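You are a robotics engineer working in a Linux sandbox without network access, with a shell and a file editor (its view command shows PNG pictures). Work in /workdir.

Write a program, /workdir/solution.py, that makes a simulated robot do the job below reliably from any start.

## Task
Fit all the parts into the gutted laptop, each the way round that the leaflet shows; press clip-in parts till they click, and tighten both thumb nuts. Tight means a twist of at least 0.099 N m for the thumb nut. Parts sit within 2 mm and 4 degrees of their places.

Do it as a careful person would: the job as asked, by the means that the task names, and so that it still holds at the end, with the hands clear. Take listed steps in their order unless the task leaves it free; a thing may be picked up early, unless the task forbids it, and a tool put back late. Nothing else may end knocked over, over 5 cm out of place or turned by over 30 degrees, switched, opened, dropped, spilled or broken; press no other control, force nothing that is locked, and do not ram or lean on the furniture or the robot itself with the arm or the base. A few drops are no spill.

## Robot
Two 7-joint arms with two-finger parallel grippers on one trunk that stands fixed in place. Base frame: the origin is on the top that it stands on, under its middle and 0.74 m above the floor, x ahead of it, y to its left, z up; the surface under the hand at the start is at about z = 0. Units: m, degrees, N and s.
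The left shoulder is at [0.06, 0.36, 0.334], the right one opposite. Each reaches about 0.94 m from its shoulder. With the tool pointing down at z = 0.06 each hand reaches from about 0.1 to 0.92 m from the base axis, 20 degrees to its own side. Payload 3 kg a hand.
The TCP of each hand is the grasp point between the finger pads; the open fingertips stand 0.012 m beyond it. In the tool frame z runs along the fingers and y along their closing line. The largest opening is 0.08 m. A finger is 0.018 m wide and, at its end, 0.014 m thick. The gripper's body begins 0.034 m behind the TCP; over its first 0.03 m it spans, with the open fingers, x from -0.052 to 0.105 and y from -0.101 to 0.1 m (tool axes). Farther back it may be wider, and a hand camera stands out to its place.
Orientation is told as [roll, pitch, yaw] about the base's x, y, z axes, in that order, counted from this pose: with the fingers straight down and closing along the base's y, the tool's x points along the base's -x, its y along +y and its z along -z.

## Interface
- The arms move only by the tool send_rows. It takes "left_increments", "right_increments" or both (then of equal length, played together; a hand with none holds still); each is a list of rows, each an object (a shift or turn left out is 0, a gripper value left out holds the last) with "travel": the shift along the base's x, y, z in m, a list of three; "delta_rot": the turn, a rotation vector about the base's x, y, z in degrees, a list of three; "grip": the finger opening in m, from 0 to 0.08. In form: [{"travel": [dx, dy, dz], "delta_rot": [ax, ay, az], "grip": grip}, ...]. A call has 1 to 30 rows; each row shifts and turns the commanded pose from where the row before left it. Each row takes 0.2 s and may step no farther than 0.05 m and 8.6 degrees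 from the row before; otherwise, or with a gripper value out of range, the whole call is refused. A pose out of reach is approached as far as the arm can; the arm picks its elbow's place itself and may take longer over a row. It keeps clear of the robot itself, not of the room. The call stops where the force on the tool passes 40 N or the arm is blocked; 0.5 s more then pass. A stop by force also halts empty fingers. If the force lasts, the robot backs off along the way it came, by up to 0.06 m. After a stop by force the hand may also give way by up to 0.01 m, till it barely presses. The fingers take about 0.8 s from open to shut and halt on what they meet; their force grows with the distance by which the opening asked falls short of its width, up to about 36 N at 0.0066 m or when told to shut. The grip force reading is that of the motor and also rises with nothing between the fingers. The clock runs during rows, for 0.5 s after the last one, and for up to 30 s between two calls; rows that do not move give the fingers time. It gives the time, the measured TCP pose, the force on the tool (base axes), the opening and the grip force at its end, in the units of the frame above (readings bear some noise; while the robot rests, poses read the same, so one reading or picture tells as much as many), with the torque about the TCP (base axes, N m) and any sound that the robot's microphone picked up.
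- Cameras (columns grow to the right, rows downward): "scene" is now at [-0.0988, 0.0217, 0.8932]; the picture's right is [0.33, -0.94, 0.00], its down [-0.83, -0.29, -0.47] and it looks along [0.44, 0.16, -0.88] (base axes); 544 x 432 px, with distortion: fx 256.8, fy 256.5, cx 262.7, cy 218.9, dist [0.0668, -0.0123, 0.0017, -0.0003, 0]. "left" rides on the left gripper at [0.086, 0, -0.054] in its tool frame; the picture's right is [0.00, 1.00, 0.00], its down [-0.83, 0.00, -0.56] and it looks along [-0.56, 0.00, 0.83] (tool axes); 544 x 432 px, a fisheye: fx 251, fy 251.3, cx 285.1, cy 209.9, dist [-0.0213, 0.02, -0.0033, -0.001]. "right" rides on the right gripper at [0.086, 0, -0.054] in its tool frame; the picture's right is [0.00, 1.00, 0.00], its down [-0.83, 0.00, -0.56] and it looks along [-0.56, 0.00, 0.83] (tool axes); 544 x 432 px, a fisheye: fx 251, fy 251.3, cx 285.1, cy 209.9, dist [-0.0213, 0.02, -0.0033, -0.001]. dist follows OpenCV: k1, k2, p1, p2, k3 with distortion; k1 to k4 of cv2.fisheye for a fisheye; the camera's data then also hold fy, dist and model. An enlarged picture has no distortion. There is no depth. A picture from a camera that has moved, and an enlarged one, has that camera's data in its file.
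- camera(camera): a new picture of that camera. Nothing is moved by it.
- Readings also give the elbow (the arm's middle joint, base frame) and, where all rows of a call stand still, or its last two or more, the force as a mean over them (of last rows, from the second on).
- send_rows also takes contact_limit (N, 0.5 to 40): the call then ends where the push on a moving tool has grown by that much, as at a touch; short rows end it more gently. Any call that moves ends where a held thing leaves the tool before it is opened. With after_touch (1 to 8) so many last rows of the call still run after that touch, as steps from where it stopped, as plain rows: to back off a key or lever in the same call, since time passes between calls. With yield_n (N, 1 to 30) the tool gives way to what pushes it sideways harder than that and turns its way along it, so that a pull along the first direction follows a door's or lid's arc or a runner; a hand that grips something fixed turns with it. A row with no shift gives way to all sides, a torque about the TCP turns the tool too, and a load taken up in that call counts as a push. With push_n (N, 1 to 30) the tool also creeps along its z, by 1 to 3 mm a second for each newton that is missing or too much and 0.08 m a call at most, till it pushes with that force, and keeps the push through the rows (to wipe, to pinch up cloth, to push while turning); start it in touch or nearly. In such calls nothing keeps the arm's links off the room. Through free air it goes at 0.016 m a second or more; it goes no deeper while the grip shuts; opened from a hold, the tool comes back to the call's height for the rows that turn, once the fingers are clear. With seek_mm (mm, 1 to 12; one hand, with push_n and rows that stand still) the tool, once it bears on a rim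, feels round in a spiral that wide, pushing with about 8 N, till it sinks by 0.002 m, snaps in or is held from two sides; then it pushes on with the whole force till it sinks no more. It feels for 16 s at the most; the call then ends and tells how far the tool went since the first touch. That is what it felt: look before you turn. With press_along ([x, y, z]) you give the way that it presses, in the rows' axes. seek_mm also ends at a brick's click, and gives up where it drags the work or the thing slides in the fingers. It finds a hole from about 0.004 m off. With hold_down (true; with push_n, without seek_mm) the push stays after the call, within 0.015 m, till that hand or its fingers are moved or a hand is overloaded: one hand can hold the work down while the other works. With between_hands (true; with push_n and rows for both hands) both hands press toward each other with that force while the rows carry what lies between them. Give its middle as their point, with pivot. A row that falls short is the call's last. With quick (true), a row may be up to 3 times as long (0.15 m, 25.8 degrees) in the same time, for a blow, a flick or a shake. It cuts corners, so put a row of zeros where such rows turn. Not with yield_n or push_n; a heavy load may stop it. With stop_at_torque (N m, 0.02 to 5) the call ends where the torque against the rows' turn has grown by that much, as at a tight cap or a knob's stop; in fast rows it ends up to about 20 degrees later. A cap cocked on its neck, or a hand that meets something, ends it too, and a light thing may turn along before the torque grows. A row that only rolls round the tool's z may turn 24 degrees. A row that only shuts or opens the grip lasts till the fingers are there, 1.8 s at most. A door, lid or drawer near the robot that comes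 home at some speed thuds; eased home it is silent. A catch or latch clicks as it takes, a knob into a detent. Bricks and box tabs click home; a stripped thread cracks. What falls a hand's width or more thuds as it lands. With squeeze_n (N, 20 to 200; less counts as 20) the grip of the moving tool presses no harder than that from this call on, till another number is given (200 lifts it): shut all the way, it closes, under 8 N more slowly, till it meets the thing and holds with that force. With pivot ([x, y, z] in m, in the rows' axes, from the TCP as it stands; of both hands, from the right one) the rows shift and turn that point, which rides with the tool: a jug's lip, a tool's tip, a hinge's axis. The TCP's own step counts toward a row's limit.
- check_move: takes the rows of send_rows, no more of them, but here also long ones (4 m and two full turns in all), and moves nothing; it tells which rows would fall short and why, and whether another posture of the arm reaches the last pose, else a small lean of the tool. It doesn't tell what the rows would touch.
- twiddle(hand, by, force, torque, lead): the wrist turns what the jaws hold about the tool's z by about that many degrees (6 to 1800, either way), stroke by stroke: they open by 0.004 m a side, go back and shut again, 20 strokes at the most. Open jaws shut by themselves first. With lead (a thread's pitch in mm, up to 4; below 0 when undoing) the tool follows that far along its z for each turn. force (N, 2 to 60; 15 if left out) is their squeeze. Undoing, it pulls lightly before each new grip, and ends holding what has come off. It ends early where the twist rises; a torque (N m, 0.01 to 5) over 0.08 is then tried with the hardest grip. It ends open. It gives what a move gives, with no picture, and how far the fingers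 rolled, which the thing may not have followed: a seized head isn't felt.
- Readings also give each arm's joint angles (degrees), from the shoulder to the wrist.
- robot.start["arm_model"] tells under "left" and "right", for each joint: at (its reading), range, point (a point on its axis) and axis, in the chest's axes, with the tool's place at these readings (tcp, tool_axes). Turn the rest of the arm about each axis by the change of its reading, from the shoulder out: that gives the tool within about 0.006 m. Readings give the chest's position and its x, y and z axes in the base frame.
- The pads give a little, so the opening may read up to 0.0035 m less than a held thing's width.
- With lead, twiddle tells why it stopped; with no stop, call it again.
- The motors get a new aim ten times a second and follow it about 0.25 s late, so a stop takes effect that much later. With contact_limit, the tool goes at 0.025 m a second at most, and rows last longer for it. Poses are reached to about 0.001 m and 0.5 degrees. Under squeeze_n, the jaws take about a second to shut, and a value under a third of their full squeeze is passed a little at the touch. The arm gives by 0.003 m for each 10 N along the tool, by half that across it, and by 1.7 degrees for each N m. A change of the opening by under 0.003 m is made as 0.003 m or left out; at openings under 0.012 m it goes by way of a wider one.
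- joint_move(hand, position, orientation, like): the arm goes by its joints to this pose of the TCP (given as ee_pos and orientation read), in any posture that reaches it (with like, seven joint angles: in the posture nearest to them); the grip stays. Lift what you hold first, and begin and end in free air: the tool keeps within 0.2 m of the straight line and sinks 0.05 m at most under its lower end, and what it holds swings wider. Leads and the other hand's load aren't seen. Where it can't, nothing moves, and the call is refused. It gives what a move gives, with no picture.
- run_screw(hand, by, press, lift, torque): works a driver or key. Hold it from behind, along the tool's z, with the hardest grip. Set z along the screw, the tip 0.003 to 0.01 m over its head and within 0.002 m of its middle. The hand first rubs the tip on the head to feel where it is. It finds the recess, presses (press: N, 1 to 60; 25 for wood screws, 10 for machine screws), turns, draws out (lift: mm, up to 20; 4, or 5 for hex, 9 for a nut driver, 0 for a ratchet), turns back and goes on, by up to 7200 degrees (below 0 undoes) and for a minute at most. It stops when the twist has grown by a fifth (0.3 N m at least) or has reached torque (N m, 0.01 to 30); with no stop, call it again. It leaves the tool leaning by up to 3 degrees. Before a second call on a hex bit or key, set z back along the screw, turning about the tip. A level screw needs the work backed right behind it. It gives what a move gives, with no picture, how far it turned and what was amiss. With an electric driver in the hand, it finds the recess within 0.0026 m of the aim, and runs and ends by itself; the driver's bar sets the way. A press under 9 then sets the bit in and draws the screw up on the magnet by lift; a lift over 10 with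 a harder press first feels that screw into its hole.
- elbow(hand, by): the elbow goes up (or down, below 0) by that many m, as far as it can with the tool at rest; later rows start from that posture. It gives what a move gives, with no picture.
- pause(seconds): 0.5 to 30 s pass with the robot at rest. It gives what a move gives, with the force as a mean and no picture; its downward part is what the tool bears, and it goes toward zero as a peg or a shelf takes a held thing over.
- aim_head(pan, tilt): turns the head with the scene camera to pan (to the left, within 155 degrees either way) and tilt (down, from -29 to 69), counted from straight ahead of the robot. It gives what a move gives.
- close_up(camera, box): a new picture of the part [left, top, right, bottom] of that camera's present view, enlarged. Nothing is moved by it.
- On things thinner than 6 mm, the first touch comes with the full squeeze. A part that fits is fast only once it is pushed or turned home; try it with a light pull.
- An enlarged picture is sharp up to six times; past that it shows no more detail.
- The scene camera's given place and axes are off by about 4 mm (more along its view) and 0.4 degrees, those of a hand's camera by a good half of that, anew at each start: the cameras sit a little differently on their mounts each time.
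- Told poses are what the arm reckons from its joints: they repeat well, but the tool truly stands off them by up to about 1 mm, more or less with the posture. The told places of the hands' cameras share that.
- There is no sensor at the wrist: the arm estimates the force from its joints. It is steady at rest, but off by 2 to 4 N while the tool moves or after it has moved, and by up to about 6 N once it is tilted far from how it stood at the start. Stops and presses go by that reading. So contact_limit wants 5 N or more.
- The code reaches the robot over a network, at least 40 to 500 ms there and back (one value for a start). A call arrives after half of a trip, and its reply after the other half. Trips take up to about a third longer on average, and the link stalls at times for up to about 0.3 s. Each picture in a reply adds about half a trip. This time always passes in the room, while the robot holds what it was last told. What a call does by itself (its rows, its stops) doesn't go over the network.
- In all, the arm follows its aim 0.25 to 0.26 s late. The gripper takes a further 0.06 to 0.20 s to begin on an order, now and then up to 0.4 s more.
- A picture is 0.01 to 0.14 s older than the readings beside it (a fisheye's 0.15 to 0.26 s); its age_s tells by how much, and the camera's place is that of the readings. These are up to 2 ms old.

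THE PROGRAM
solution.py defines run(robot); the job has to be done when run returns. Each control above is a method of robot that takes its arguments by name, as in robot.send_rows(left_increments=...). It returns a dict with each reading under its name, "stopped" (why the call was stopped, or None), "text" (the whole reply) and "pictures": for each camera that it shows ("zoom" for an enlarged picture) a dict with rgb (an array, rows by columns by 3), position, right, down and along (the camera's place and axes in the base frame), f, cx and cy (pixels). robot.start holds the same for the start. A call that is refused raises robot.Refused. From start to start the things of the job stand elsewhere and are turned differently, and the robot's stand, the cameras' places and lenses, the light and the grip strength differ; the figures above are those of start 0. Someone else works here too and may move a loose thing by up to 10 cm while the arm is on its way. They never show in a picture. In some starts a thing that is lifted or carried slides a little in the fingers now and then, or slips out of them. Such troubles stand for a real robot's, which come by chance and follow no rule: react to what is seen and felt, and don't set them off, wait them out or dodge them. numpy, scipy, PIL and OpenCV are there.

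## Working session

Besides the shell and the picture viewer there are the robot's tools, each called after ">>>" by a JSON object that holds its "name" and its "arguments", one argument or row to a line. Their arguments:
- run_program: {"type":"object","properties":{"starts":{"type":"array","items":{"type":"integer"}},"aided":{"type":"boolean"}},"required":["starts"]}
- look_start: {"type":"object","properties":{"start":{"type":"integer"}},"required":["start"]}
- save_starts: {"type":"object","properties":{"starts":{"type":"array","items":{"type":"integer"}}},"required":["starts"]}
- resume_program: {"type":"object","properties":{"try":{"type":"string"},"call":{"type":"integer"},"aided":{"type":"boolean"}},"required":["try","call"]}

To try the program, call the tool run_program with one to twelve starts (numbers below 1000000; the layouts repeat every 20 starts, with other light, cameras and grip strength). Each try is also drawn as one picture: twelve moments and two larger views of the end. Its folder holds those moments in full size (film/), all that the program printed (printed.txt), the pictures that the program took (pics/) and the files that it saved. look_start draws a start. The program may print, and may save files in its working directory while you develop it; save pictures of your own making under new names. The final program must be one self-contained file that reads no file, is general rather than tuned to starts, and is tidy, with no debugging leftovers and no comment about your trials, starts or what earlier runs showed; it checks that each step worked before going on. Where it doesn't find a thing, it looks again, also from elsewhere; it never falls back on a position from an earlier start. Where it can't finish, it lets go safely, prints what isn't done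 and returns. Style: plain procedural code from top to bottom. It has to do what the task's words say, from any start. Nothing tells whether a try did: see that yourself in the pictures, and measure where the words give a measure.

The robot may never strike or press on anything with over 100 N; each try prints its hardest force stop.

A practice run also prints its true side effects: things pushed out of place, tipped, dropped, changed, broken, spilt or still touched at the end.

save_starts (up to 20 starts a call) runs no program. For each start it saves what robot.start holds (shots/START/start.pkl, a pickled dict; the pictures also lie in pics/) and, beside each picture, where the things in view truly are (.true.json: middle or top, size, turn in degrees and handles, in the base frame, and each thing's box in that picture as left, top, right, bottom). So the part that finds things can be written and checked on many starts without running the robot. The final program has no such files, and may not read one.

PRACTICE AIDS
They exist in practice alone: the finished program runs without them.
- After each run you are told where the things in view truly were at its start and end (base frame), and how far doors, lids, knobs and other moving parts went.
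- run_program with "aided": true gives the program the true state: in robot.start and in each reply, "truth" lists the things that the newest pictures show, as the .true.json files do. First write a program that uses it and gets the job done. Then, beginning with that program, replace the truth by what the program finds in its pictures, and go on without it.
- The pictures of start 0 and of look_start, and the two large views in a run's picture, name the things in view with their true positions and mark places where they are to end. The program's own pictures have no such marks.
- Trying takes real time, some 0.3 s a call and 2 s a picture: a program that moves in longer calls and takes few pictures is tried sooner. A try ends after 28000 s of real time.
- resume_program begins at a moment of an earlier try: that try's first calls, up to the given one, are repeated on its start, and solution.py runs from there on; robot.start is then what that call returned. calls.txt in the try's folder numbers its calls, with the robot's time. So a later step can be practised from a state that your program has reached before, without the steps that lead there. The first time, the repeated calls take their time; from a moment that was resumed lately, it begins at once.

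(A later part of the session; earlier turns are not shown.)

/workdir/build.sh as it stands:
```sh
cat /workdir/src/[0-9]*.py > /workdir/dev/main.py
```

>>> {"name": "run_program", "arguments": {
  "starts": [190,170,150,130,110,50,30,10,70,210,230,250]
}}

```text
start 190: the program ran to its end; ended at 925 s after 485 calls; force stops 0; side effects: none; picture: runs/090_start190/film.png
truly, at the start (base frame, m): gutted laptop middle [0.289, 0.047, 0.009], turned -90.0 degrees; main board middle [0.291, 0.545, 0.016], turned -40.0 degrees; heat sink middle [0.351, 0.315, 0.009], turned -81.0 degrees; cooling fan middle [0.345, 0.482, 0.005], turned -81.0 degrees; port board middle [0.453, -0.299, 0.005], turned 17.0 degrees; laptop speaker middle [0.353, -0.449, 0.005], turned -113.0 degrees; laptop speaker middle [0.45, -0.199, 0.005], turned 46.0 degrees; processor middle [0.204, -0.274, 0.015], turned -88.0 degrees; ram module middle [0.195, -0.2, 0.016], turned -88.0 degrees; ram module middle [0.257, -0.198, 0.016], turned -88.0 degrees; solid state stick middle [0.263, -0.295, 0.016], turned -88.0 degrees; wifi card middle [0.207, -0.334, 0.016], turned -88.0 degrees; coin cell middle [0.262, -0.368, 0.016], turned -88.0 degrees; thumb nut middle [0.101, 0.027, 0.005], turned 97.0 degrees; charging jack middle [0.134, -0.081, 0.006], turned -49.0 degrees; hinge cover middle [0.074, -0.219, 0.005], turned -47.0 degrees
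truly, at the end (base frame, m): gutted laptop middle [0.289, 0.047, 0.009], turned -90.0 degrees; main board middle [0.324, 0.016, 0.022], turned -90.0 degrees; heat sink middle [0.352, 0.315, 0.009], turned -80.0 degrees; cooling fan middle [0.345, 0.482, 0.005], turned -81.0 degrees; port board middle [0.283, 0.184, 0.017], turned -90.0 degrees; laptop speaker middle [0.353, -0.449, 0.005], turned -113.0 degrees; laptop speaker middle [0.45, -0.199, 0.005], turned 46.0 degrees; processor middle [0.204, -0.274, 0.015], turned -88.0 degrees; ram module middle [0.195, -0.2, 0.016], turned -88.0 degrees; ram module middle [0.257, -0.198, 0.016], turned -88.0 degrees; solid state stick middle [0.263, -0.295, 0.016], turned -88.0 degrees; wifi card middle [0.207, -0.334, 0.016], turned -88.0 degrees; coin cell middle [0.262, -0.368, 0.016], turned -88.0 degrees; thumb nut middle [0.133, -0.016, 0.005], turned 42.0 degrees; thumb nut middle [0.101, 0.027, 0.005], turned 97.0 degrees; charging jack middle [0.134, -0.081, 0.006], turned -49.0 degrees
port board 0.277 0.275 True
1 port board is not where it was.; 1 Looking all over table for port board. x2; 1 fingers met something on their way to port board.

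start 170: the program ran to its end; ended at 1523 s after 839 calls; force stops 0; side effects: none; picture: runs/090_start170/film.png
truly, at the start (base frame, m): gutted laptop middle [0.289, 0.047, 0.009], turned -90.0 degrees; main board middle [0.291, 0.545, 0.016], turned -40.0 degrees; heat sink middle [0.351, 0.315, 0.009], turned -81.0 degrees; port board middle [0.453, -0.299, 0.005], turned 17.0 degrees; laptop speaker middle [0.353, -0.449, 0.005], turned -113.0 degrees; laptop speaker middle [0.45, -0.199, 0.005], turned 46.0 degrees; processor middle [0.204, -0.274, 0.015], turned -88.0 degrees; ram module middle [0.195, -0.2, 0.016], turned -88.0 degrees; ram module middle [0.257, -0.198, 0.016], turned -88.0 degrees; solid state stick middle [0.263, -0.295, 0.016], turned -88.0 degrees; wifi card middle [0.207, -0.334, 0.016], turned -88.0 degrees; coin cell middle [0.262, -0.368, 0.016], turned -88.0 degrees; charging jack middle [0.134, -0.081, 0.006], turned -49.0 degrees; hinge cover middle [0.074, -0.219, 0.005], turned -47.0 degrees; hinge cover middle [0.015, -0.093, 0.005], turned -140.0 degrees; slim hard disk middle [0.355, -0.252, 0.004], turned -4.0 degrees
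truly, at the end (base frame, m): gutted laptop middle [0.289, 0.047, 0.009], turned -90.0 degrees; main board middle [0.323, 0.016, 0.022], turned -90.0 degrees; heat sink middle [0.344, 0.315, 0.009], turned -85.0 degrees; cooling fan middle [0.345, 0.482, 0.005], turned -81.0 degrees; port board middle [0.283, 0.184, 0.017], turned -90.0 degrees; laptop speaker middle [0.353, -0.449, 0.005], turned -113.0 degrees; laptop speaker middle [0.45, -0.199, 0.005], turned 46.0 degrees; processor middle [0.204, -0.274, 0.015], turned -88.0 degrees; ram module middle [0.195, -0.2, 0.016], turned -88.0 degrees; ram module middle [0.257, -0.198, 0.016], turned -88.0 degrees; solid state stick middle [0.263, -0.295, 0.016], turned -88.0 degrees; wifi card middle [0.207, -0.334, 0.016], turned -88.0 degrees; coin cell middle [0.262, -0.368, 0.016], turned -88.0 degrees; charging jack middle [0.134, -0.081, 0.006], turned -49.0 degrees; hinge cover middle [0.074, -0.219, 0.005], turned -47.0 degrees; hinge cover middle [0.015, -0.093, 0.005], turned -140.0 degrees
port board 0.2795 0.262 True
1 port board is not where it was. x3; 1 Looking all over table for port board. x8; 1 fingers met something on their way to port board. x3; 1 port board is nowhere to be seen.

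start 150: the program ran to its end; ended at 1057 s after 598 calls; force stops 4, the hardest at 45 N; side effects: none; picture: runs/090_start150/film.png
truly, at the start (base frame, m): gutted laptop middle [0.289, 0.047, 0.009], turned -90.0 degrees; main board middle [0.291, 0.545, 0.016], turned -40.0 degrees; heat sink middle [0.351, 0.315, 0.009], turned -81.0 degrees; port board middle [0.453, -0.299, 0.005], turned 17.0 degrees; laptop speaker middle [0.353, -0.449, 0.005], turned -113.0 degrees; laptop speaker middle [0.45, -0.199, 0.005], turned 46.0 degrees; processor middle [0.204, -0.274, 0.015], turned -88.0 degrees; ram module middle [0.195, -0.2, 0.016], turned -88.0 degrees; ram module middle [0.257, -0.198, 0.016], turned -88.0 degrees; solid state stick middle [0.263, -0.295, 0.016], turned -88.0 degrees; wifi card middle [0.207, -0.334, 0.016], turned -88.0 degrees; coin cell middle [0.262, -0.368, 0.016], turned -88.0 degrees; thumb nut middle [0.133, -0.016, 0.005], turned 42.0 degrees; charging jack middle [0.134, -0.081, 0.006], turned -49.0 degrees; hinge cover middle [0.074, -0.219, 0.005], turned -47.0 degrees; hinge cover middle [0.015, -0.093, 0.005], turned -140.0 degrees
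truly, at the end (base frame, m): gutted laptop middle [0.313, 0.029, 0.009], turned -90.0 degrees; main board middle [0.348, -0.003, 0.022], turned -90.0 degrees; heat sink middle [0.342, 0.314, 0.009], turned -83.0 degrees; cooling fan middle [0.345, 0.482, 0.005], turned -81.0 degrees; port board middle [0.453, -0.299, 0.005], turned 17.0 degrees; laptop speaker middle [0.353, -0.449, 0.005], turned -113.0 degrees; laptop speaker middle [0.45, -0.199, 0.005], turned 46.0 degrees; processor middle [0.204, -0.274, 0.015], turned -88.0 degrees; ram module middle [0.195, -0.2, 0.016], turned -88.0 degrees; ram module middle [0.257, -0.198, 0.016], turned -88.0 degrees; solid state stick middle [0.276, 0.291, 0.008], turned -90.0 degrees; wifi card middle [0.207, -0.334, 0.016], turned -88.0 degrees; coin cell middle [0.262, -0.368, 0.016], turned -88.0 degrees; charging jack middle [0.134, -0.081, 0.006], turned -49.0 degrees; hinge cover middle [0.074, -0.219, 0.005], turned -47.0 degrees; hinge cover middle [0.015, -0.093, 0.005], turned -140.0 degrees
solid state stick 0.273 0.29 False
1 fingers met something on their way to solid state stick. x2; 1 right hand fell short of its aim. x2; 1 left hand was stopped: stopped in row 2 (left hand): force o x3; 1 solid state stick is not where it was. x2; 1 Looking all over table for solid state stick. x3; 1 Looking with other hand: right hand has no clear way to its  x2; 1 right hand has no clear way to its aim.

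start 130: the program ran to its end; ended at 740 s after 480 calls; force stops 0; side effects: none; picture: runs/090_start130/film.png
truly, at the start (base frame, m): gutted laptop middle [0.289, 0.047, 0.009], turned -90.0 degrees; main board middle [0.291, 0.545, 0.016], turned -40.0 degrees; heat sink middle [0.351, 0.315, 0.009], turned -81.0 degrees; cooling fan middle [0.345, 0.482, 0.005], turned -81.0 degrees; port board middle [0.453, -0.299, 0.005], turned 17.0 degrees; laptop speaker middle [0.353, -0.449, 0.005], turned -113.0 degrees; laptop speaker middle [0.45, -0.199, 0.005], turned 46.0 degrees; processor middle [0.204, -0.274, 0.015], turned -88.0 degrees; ram module middle [0.195, -0.2, 0.016], turned -88.0 degrees; ram module middle [0.257, -0.198, 0.016], turned -88.0 degrees; solid state stick middle [0.263, -0.295, 0.016], turned -88.0 degrees; wifi card middle [0.207, -0.334, 0.016], turned -88.0 degrees; coin cell middle [0.262, -0.368, 0.016], turned -88.0 degrees; hinge cover middle [0.074, -0.219, 0.005], turned -47.0 degrees; hinge cover middle [0.015, -0.093, 0.005], turned -140.0 degrees; slim hard disk middle [0.355, -0.252, 0.004], turned -4.0 degrees
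truly, at the end (base frame, m): gutted laptop middle [0.289, 0.047, 0.009], turned -90.0 degrees; main board middle [0.323, 0.016, 0.022], turned -90.0 degrees; heat sink middle [0.345, 0.314, 0.009], turned -84.0 degrees; cooling fan middle [0.345, 0.482, 0.005], turned -81.0 degrees; port board middle [0.282, 0.184, 0.017], turned -90.0 degrees; laptop speaker middle [0.353, -0.449, 0.005], turned -113.0 degrees; laptop speaker middle [0.45, -0.199, 0.005], turned 46.0 degrees; processor middle [0.204, -0.274, 0.015], turned -88.0 degrees; ram module middle [0.195, -0.2, 0.016], turned -88.0 degrees; ram module middle [0.257, -0.198, 0.016], turned -88.0 degrees; solid state stick middle [0.263, -0.295, 0.016], turned -88.0 degrees; wifi card middle [0.207, -0.334, 0.016], turned -88.0 degrees; coin cell middle [0.262, -0.368, 0.016], turned -88.0 degrees; charging jack middle [0.134, -0.081, 0.006], turned -49.0 degrees; hinge cover middle [0.074, -0.219, 0.005], turned -47.0 degrees; hinge cover middle [0.015, -0.093, 0.005], turned -140.0 degrees
port board 0.281 0.255 True
1 port board is not where it was.; 1 Looking all over table for port board. x2; 1 fingers met something on their way to port board.

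start 110: the program ran to its end; ended at 703 s after 377 calls; force stops 1, the hardest at 40 N; side effects: none; picture: runs/090_start110/film.png
truly, at the start (base frame, m): gutted laptop middle [0.289, 0.047, 0.009], turned -90.0 degrees; main board middle [0.291, 0.545, 0.016], turned -40.0 degrees; heat sink middle [0.351, 0.315, 0.009], turned -81.0 degrees; port board middle [0.453, -0.299, 0.005], turned 17.0 degrees; laptop speaker middle [0.353, -0.449, 0.005], turned -113.0 degrees; laptop speaker middle [0.45, -0.199, 0.005], turned 46.0 degrees; processor middle [0.204, -0.274, 0.015], turned -88.0 degrees; ram module middle [0.195, -0.2, 0.016], turned -88.0 degrees; ram module middle [0.257, -0.198, 0.016], turned -88.0 degrees; solid state stick middle [0.263, -0.295, 0.016], turned -88.0 degrees; wifi card middle [0.207, -0.334, 0.016], turned -88.0 degrees; coin cell middle [0.262, -0.368, 0.016], turned -88.0 degrees; thumb nut middle [0.133, -0.016, 0.005], turned 42.0 degrees; thumb nut middle [0.101, 0.027, 0.005], turned 97.0 degrees; charging jack middle [0.134, -0.081, 0.006], turned -49.0 degrees; hinge cover middle [0.074, -0.219, 0.005], turned -47.0 degrees
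truly, at the end (base frame, m): gutted laptop middle [0.289, 0.047, 0.009], turned -90.0 degrees; main board middle [0.323, 0.016, 0.022], turned -90.0 degrees; heat sink middle [0.351, 0.315, 0.009], turned -81.0 degrees; cooling fan middle [0.345, 0.482, 0.005], turned -81.0 degrees; port board middle [0.453, -0.299, 0.005], turned 17.0 degrees; laptop speaker middle [0.353, -0.449, 0.005], turned -113.0 degrees; laptop speaker middle [0.45, -0.199, 0.005], turned 46.0 degrees; processor middle [0.204, -0.274, 0.015], turned -88.0 degrees; ram module middle [0.349, -0.022, 0.02], turned -90.0 degrees; ram module middle [0.384, -0.116, 0.02], turned -12.0 degrees; solid state stick middle [0.263, -0.295, 0.016], turned -88.0 degrees; wifi card middle [0.207, -0.334, 0.016], turned -88.0 degrees; coin cell middle [0.262, -0.368, 0.016], turned -88.0 degrees; charging jack middle [0.134, -0.081, 0.006], turned -49.0 degrees; hinge cover middle [0.074, -0.219, 0.005], turned -47.0 degrees; hinge cover middle [0.015, -0.093, 0.005], turned -140.0 degrees
ram module 0.275 0.29 True
1 right arm was stopped: stopped (right hand): held thing left

start 50: the program ran to its end; ended at 1973 s after 998 calls; force stops 0; side effects: none; picture: runs/090_start50/film.png
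truly, at the start (base frame, m): gutted laptop middle [0.289, 0.047, 0.009], turned -90.0 degrees; main board middle [0.291, 0.545, 0.016], turned -40.0 degrees; heat sink middle [0.351, 0.315, 0.009], turned -81.0 degrees; port board middle [0.453, -0.299, 0.005], turned 17.0 degrees; laptop speaker middle [0.353, -0.449, 0.005], turned -113.0 degrees; laptop speaker middle [0.45, -0.199, 0.005], turned 46.0 degrees; processor middle [0.204, -0.274, 0.015], turned -88.0 degrees; ram module middle [0.195, -0.2, 0.016], turned -88.0 degrees; ram module middle [0.257, -0.198, 0.016], turned -88.0 degrees; solid state stick middle [0.263, -0.295, 0.016], turned -88.0 degrees; wifi card middle [0.207, -0.334, 0.016], turned -88.0 degrees; coin cell middle [0.262, -0.368, 0.016], turned -88.0 degrees; hinge cover middle [0.074, -0.219, 0.005], turned -47.0 degrees; hinge cover middle [0.015, -0.093, 0.005], turned -140.0 degrees; slim hard disk middle [0.355, -0.252, 0.004], turned -4.0 degrees; flat battery pack middle [0.524, -0.045, 0.005], turned -146.0 degrees
truly, at the end (base frame, m): gutted laptop middle [0.315, 0.032, 0.009], turned -90.0 degrees; main board middle [0.349, 0.0, 0.022], turned -90.0 degrees; heat sink middle [0.31, 0.314, 0.009], turned -92.0 degrees; cooling fan middle [0.345, 0.482, 0.005], turned -81.0 degrees; port board middle [0.258, 0.29, 0.009], turned -109.0 degrees; laptop speaker middle [0.353, -0.449, 0.005], turned -113.0 degrees; laptop speaker middle [0.45, -0.199, 0.005], turned 46.0 degrees; processor middle [0.204, -0.274, 0.015], turned -88.0 degrees; ram module middle [0.195, -0.2, 0.016], turned -88.0 degrees; ram module middle [0.257, -0.198, 0.016], turned -88.0 degrees; solid state stick middle [0.263, -0.295, 0.016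], turned -88.0 degrees; wifi card middle [0.207, -0.334, 0.016], turned -88.0 degrees; coin cell middle [0.262, -0.368, 0.016], turned -88.0 degrees; charging jack middle [0.134, -0.081, 0.006], turned -49.0 degrees; hinge cover middle [0.074, -0.219, 0.005], turned -47.0 degrees; hinge cover middle [0.015, -0.093, 0.005], turned -140.0 degrees
port board 0.272 0.29 False
1 fingers met something on their way to port board. x3; 1 fingers did not close on port board.; 1 Looking all over table for port board. x12; 1 port board is nowhere to be seen. x6

start 30: the program ran to its end; ended at 1020 s after 630 calls; force stops 1, the hardest at 40 N; side effects: none; picture: runs/090_start30/film.png
truly, at the start (base frame, m): gutted laptop middle [0.289, 0.047, 0.009], turned -90.0 degrees; main board middle [0.291, 0.545, 0.016], turned -40.0 degrees; heat sink middle [0.351, 0.315, 0.009], turned -81.0 degrees; cooling fan middle [0.345, 0.482, 0.005], turned -81.0 degrees; port board middle [0.453, -0.299, 0.005], turned 17.0 degrees; laptop speaker middle [0.353, -0.449, 0.005], turned -113.0 degrees; laptop speaker middle [0.45, -0.199, 0.005], turned 46.0 degrees; processor middle [0.204, -0.274, 0.015], turned -88.0 degrees; ram module middle [0.195, -0.2, 0.016], turned -88.0 degrees; ram module middle [0.257, -0.198, 0.016], turned -88.0 degrees; solid state stick middle [0.263, -0.295, 0.016], turned -88.0 degrees; wifi card middle [0.207, -0.334, 0.016], turned -88.0 degrees; coin cell middle [0.262, -0.368, 0.016], turned -88.0 degrees; hinge cover middle [0.074, -0.219, 0.005], turned -47.0 degrees; hinge cover middle [0.015, -0.093, 0.005], turned -140.0 degrees; slim hard disk middle [0.355, -0.252, 0.004], turned -4.0 degrees
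truly, at the end (base frame, m): gutted laptop middle [0.289, 0.047, 0.009], turned -90.0 degrees; main board middle [0.324, 0.016, 0.022], turned -90.0 degrees; heat sink middle [0.351, 0.314, 0.009], turned -81.0 degrees; cooling fan middle [0.345, 0.482, 0.005], turned -81.0 degrees; port board middle [0.453, -0.299, 0.005], turned 17.0 degrees; laptop speaker middle [0.353, -0.449, 0.005], turned -113.0 degrees; laptop speaker middle [0.45, -0.199, 0.005], turned 46.0 degrees; processor middle [0.204, -0.274, 0.015], turned -88.0 degrees; ram module middle [0.195, -0.2, 0.016], turned -88.0 degrees; ram module middle [0.257, -0.198, 0.016], turned -88.0 degrees; solid state stick middle [0.263, -0.295, 0.016], turned -88.0 degrees; wifi card middle [0.352, -0.073, 0.02], turned -90.0 degrees; coin cell middle [0.262, -0.368, 0.016], turned -88.0 degrees; charging jack middle [0.134, -0.081, 0.006], turned -49.0 degrees; hinge cover middle [0.074, -0.219, 0.005], turned -47.0 degrees; hinge cover middle [0.015, -0.093, 0.005], turned -140.0 degrees
wifi card 0.272 0.285 True
1 Looking all over table for wifi card.; 1 fingers did not close on wifi card.; 1 wifi card has slid too far in fingers.

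start 10: the program ran to its end; ended at 606 s after 333 calls; force stops 0; side effects: none; picture: runs/090_start10/film.png
truly, at the start (base frame, m): gutted laptop middle [0.289, 0.047, 0.009], turned -90.0 degrees; main board middle [0.291, 0.545, 0.016], turned -40.0 degrees; heat sink middle [0.351, 0.315, 0.009], turned -81.0 degrees; cooling fan middle [0.345, 0.482, 0.005], turned -81.0 degrees; port board middle [0.453, -0.299, 0.005], turned 17.0 degrees; laptop speaker middle [0.353, -0.449, 0.005], turned -113.0 degrees; laptop speaker middle [0.45, -0.199, 0.005], turned 46.0 degrees; processor middle [0.204, -0.274, 0.015], turned -88.0 degrees; ram module middle [0.195, -0.2, 0.016], turned -88.0 degrees; ram module middle [0.257, -0.198, 0.016], turned -88.0 degrees; solid state stick middle [0.263, -0.295, 0.016], turned -88.0 degrees; wifi card middle [0.207, -0.334, 0.016], turned -88.0 degrees; coin cell middle [0.262, -0.368, 0.016], turned -88.0 degrees; charging jack middle [0.134, -0.081, 0.006], turned -49.0 degrees; hinge cover middle [0.074, -0.219, 0.005], turned -47.0 degrees; hinge cover middle [0.015, -0.093, 0.005], turned -140.0 degrees
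truly, at the end (base frame, m): gutted laptop middle [0.289, 0.047, 0.009], turned -90.0 degrees; main board middle [0.323, 0.016, 0.022], turned -90.0 degrees; heat sink middle [0.351, 0.315, 0.009], turned -81.0 degrees; cooling fan middle [0.342, 0.171, 0.015], turned -90.0 degrees; port board middle [0.453, -0.299, 0.005], turned 17.0 degrees; laptop speaker middle [0.353, -0.449, 0.005], turned -113.0 degrees; laptop speaker middle [0.45, -0.199, 0.005], turned 46.0 degrees; processor middle [0.204, -0.274, 0.015], turned -88.0 degrees; ram module middle [0.195, -0.2, 0.016], turned -88.0 degrees; ram module middle [0.257, -0.198, 0.016], turned -88.0 degrees; solid state stick middle [0.263, -0.295, 0.016], turned -88.0 degrees; wifi card middle [0.207, -0.334, 0.016], turned -88.0 degrees; coin cell middle [0.262, -0.368, 0.016], turned -88.0 degrees; charging jack middle [0.134, -0.081, 0.006], turned -49.0 degrees; hinge cover middle [0.074, -0.219, 0.005], turned -47.0 degrees; hinge cover middle [0.015, -0.093, 0.005], turned -140.0 degrees
cooling fan 0.279 0.285 True

start 70: the program ran to its end; ended at 562 s after 340 calls; force stops 0; side effects: none; picture: runs/090_start70/film.png
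truly, at the start (base frame, m): gutted laptop middle [0.289, 0.047, 0.009], turned -90.0 degrees; main board middle [0.291, 0.545, 0.016], turned -40.0 degrees; heat sink middle [0.351, 0.315, 0.009], turned -81.0 degrees; cooling fan middle [0.345, 0.482, 0.005], turned -81.0 degrees; port board middle [0.453, -0.299, 0.005], turned 17.0 degrees; laptop speaker middle [0.353, -0.449, 0.005], turned -113.0 degrees; laptop speaker middle [0.45, -0.199, 0.005], turned 46.0 degrees; processor middle [0.204, -0.274, 0.015], turned -88.0 degrees; ram module middle [0.195, -0.2, 0.016], turned -88.0 degrees; ram module middle [0.257, -0.198, 0.016], turned -88.0 degrees; solid state stick middle [0.263, -0.295, 0.016], turned -88.0 degrees; wifi card middle [0.207, -0.334, 0.016], turned -88.0 degrees; coin cell middle [0.262, -0.368, 0.016], turned -88.0 degrees; hinge cover middle [0.074, -0.219, 0.005], turned -47.0 degrees; hinge cover middle [0.015, -0.093, 0.005], turned -140.0 degrees; slim hard disk middle [0.355, -0.252, 0.004], turned -4.0 degrees
truly, at the end (base frame, m): gutted laptop middle [0.289, 0.047, 0.009], turned -90.0 degrees; main board middle [0.324, 0.016, 0.022], turned -90.0 degrees; heat sink middle [0.351, 0.315, 0.009], turned -81.0 degrees; cooling fan middle [0.345, 0.482, 0.005], turned -81.0 degrees; port board middle [0.453, -0.299, 0.005], turned 17.0 degrees; laptop speaker middle [0.278, 0.286, 0.011], turned 0.0 degrees; laptop speaker middle [0.218, 0.195, 0.015], turned 90.0 degrees; processor middle [0.204, -0.274, 0.015], turned -88.0 degrees; ram module middle [0.195, -0.2, 0.016], turned -88.0 degrees; ram module middle [0.257, -0.198, 0.016], turned -88.0 degrees; solid state stick middle [0.263, -0.295, 0.016], turned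 -88.0 degrees; wifi card middle [0.207, -0.334, 0.016], turned -88.0 degrees; coin cell middle [0.262, -0.368, 0.016], turned -88.0 degrees; hinge cover middle [0.074, -0.219, 0.005], turned -47.0 degrees; hinge cover middle [0.015, -0.093, 0.005], turned -140.0 degrees; slim hard disk middle [0.355, -0.252, 0.004], turned -4.0 degrees
speaker 0.273 0.285 True
1 speaker on its back is not where it was.

start 210: the program ran to its end; ended at 735 s after 466 calls; force stops 0; side effects: none; picture: runs/090_start210/film.png
truly, at the start (base frame, m): gutted laptop middle [0.289, 0.047, 0.009], turned -90.0 degrees; main board middle [0.291, 0.545, 0.016], turned -40.0 degrees; heat sink middle [0.351, 0.315, 0.009], turned -81.0 degrees; cooling fan middle [0.345, 0.482, 0.005], turned -81.0 degrees; port board middle [0.453, -0.299, 0.005], turned 17.0 degrees; laptop speaker middle [0.353, -0.449, 0.005], turned -113.0 degrees; laptop speaker middle [0.45, -0.199, 0.005], turned 46.0 degrees; processor middle [0.204, -0.274, 0.015], turned -88.0 degrees; ram module middle [0.195, -0.2, 0.016], turned -88.0 degrees; ram module middle [0.257, -0.198, 0.016], turned -88.0 degrees; solid state stick middle [0.263, -0.295, 0.016], turned -88.0 degrees; wifi card middle [0.207, -0.334, 0.016], turned -88.0 degrees; coin cell middle [0.262, -0.368, 0.016], turned -88.0 degrees; charging jack middle [0.134, -0.081, 0.006], turned -49.0 degrees; hinge cover middle [0.074, -0.219, 0.005], turned -47.0 degrees; hinge cover middle [0.015, -0.093, 0.005], turned -140.0 degrees
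truly, at the end (base frame, m): gutted laptop middle [0.289, 0.047, 0.009], turned -90.0 degrees; main board middle [0.323, 0.015, 0.022], turned -90.0 degrees; heat sink middle [0.351, 0.315, 0.009], turned -81.0 degrees; cooling fan middle [0.345, 0.482, 0.005], turned -81.0 degrees; port board middle [0.453, -0.299, 0.005], turned 17.0 degrees; laptop speaker middle [0.353, -0.449, 0.005], turned -113.0 degrees; laptop speaker middle [0.45, -0.199, 0.005], turned 46.0 degrees; processor middle [0.204, -0.274, 0.015], turned -88.0 degrees; ram module middle [0.195, -0.2, 0.016], turned -88.0 degrees; ram module middle [0.257, -0.198, 0.016], turned -88.0 degrees; solid state stick middle [0.263, -0.295, 0.016], turned -88.0 degrees; wifi card middle [0.207, -0.334, 0.016], turned -88.0 degrees; coin cell middle [0.262, -0.368, 0.016], turned -88.0 degrees; charging jack middle [0.134, -0.081, 0.006], turned -49.0 degrees; hinge cover middle [0.394, 0.105, 0.015], turned 90.0 degrees; hinge cover middle [0.015, -0.093, 0.005], turned -140.0 degrees
hinge cover 0.27 0.285 True
1 hinge cover lies on its back.

start 230: the program ran to its end; ended at 1655 s after 907 calls; force stops 0; side effects: none; picture: runs/090_start230/film.png
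truly, at the start (base frame, m): gutted laptop middle [0.289, 0.047, 0.009], turned -90.0 degrees; main board middle [0.291, 0.545, 0.016], turned -40.0 degrees; heat sink middle [0.351, 0.315, 0.009], turned -81.0 degrees; port board middle [0.453, -0.299, 0.005], turned 17.0 degrees; laptop speaker middle [0.353, -0.449, 0.005], turned -113.0 degrees; laptop speaker middle [0.45, -0.199, 0.005], turned 46.0 degrees; processor middle [0.204, -0.274, 0.015], turned -88.0 degrees; ram module middle [0.195, -0.2, 0.016], turned -88.0 degrees; ram module middle [0.257, -0.198, 0.016], turned -88.0 degrees; solid state stick middle [0.263, -0.295, 0.016], turned -88.0 degrees; wifi card middle [0.207, -0.334, 0.016], turned -88.0 degrees; coin cell middle [0.262, -0.368, 0.016], turned -88.0 degrees; thumb nut middle [0.133, -0.016, 0.005], turned 42.0 degrees; thumb nut middle [0.101, 0.027, 0.005], turned 97.0 degrees; charging jack middle [0.134, -0.081, 0.006], turned -49.0 degrees; hinge cover middle [0.074, -0.219, 0.005], turned -47.0 degrees
truly, at the end (base frame, m): gutted laptop middle [0.289, 0.047, 0.009], turned -90.0 degrees; main board middle [0.324, 0.016, 0.022], turned -90.0 degrees; heat sink middle [0.315, 0.319, 0.012], turned -93.0 degrees; cooling fan middle [0.345, 0.482, 0.005], turned -81.0 degrees; port board middle [0.453, -0.299, 0.005], turned 17.0 degrees; laptop speaker middle [0.353, -0.449, 0.005], turned -113.0 degrees; laptop speaker middle [0.45, -0.199, 0.005], turned 46.0 degrees; processor middle [0.204, -0.274, 0.015], turned -88.0 degrees; ram module middle [0.195, -0.2, 0.016], turned -88.0 degrees; ram module middle [0.257, -0.198, 0.016], turned -88.0 degrees; solid state stick middle [0.263, -0.295, 0.016], turned -88.0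 degrees; wifi card middle [0.207, -0.334, 0.016], turned -88.0 degrees; coin cell middle [0.262, -0.368, 0.016], turned -88.0 degrees; charging jack middle [0.134, -0.081, 0.006], turned -49.0 degrees; hinge cover middle [0.074, -0.219, 0.005], turned -47.0 degrees; hinge cover middle [0.015, -0.093, 0.005], turned -140.0 degrees
hard disk 0.279 0.285 False
1 hard disk is not where it was.; 1 Looking all over table for hard disk. x9; 1 fingers met something on their way to hard disk. x9

start 250: the program ran to its end; ended at 799 s after 485 calls; force stops 0; side effects: none; picture: runs/090_start250/film.png
truly, at the start (base frame, m): gutted laptop middle [0.289, 0.047, 0.009], turned -90.0 degrees; main board middle [0.291, 0.545, 0.016], turned -40.0 degrees; heat sink middle [0.351, 0.315, 0.009], turned -81.0 degrees; cooling fan middle [0.345, 0.482, 0.005], turned -81.0 degrees; port board middle [0.453, -0.299, 0.005], turned 17.0 degrees; laptop speaker middle [0.353, -0.449, 0.005], turned -113.0 degrees; laptop speaker middle [0.45, -0.199, 0.005], turned 46.0 degrees; processor middle [0.204, -0.274, 0.015], turned -88.0 degrees; ram module middle [0.195, -0.2, 0.016], turned -88.0 degrees; ram module middle [0.257, -0.198, 0.016], turned -88.0 degrees; solid state stick middle [0.263, -0.295, 0.016], turned -88.0 degrees; wifi card middle [0.207, -0.334, 0.016], turned -88.0 degrees; coin cell middle [0.262, -0.368, 0.016], turned -88.0 degrees; charging jack middle [0.134, -0.081, 0.006], turned -49.0 degrees; hinge cover middle [0.074, -0.219, 0.005], turned -47.0 degrees; hinge cover middle [0.015, -0.093, 0.005], turned -140.0 degrees
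truly, at the end (base frame, m): gutted laptop middle [0.289, 0.047, 0.009], turned -90.0 degrees; main board middle [0.323, 0.016, 0.022], turned -90.0 degrees; heat sink middle [0.35, 0.314, 0.009], turned -83.0 degrees; cooling fan middle [0.345, 0.482, 0.005], turned -81.0 degrees; port board middle [0.453, -0.299, 0.005], turned 17.0 degrees; laptop speaker middle [0.353, -0.449, 0.005], turned -113.0 degrees; laptop speaker middle [0.45, -0.199, 0.005], turned 46.0 degrees; processor middle [0.339, 0.084, 0.019], turned -89.0 degrees; ram module middle [0.195, -0.2, 0.016], turned -88.0 degrees; ram module middle [0.257, -0.198, 0.016], turned -88.0 degrees; solid state stick middle [0.263, -0.295, 0.016], turned -88.0 degrees; wifi card middle [0.207, -0.334, 0.016], turned -88.0 degrees; coin cell middle [0.262, -0.368, 0.016], turned -88.0 degrees; charging jack middle [0.134, -0.081, 0.006], turned -49.0 degrees; hinge cover middle [0.074, -0.219, 0.005], turned -47.0 degrees; hinge cover middle [0.015, -0.093, 0.005], turned -140.0 degrees
processor 0.275 0.285 True
1 fingers met something on their way to processor. x4; 1 fingers did not close on processor.
```

```bash
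cd /workdir; sh build.sh; python dev/unused.py; diff dev/main.py runs/087_start188/solution.py; wc -l dev/main.py; awk 'length>120' dev/main.py | head
```

```text
unused global run
long [] 2044 lines
1164,1165c1164
<     may_lean = kind == "main board" or step["absent"] and tilt(pose) > 6
<     tried = [(share - (0.2 if may_lean else 0.35), (pose, spread, share))]
---
>     tried = [(share - (0.2 if kind == "main board" else 0.35), (pose, spread, share))]
2043 dev/main.py
```

```bash
cd /workdir; cp dev/main.py solution.py; cp -r src src_091; python -c "import ast;ast.parse(open('solution.py').read());print('ok')"
```

```text
ok
```

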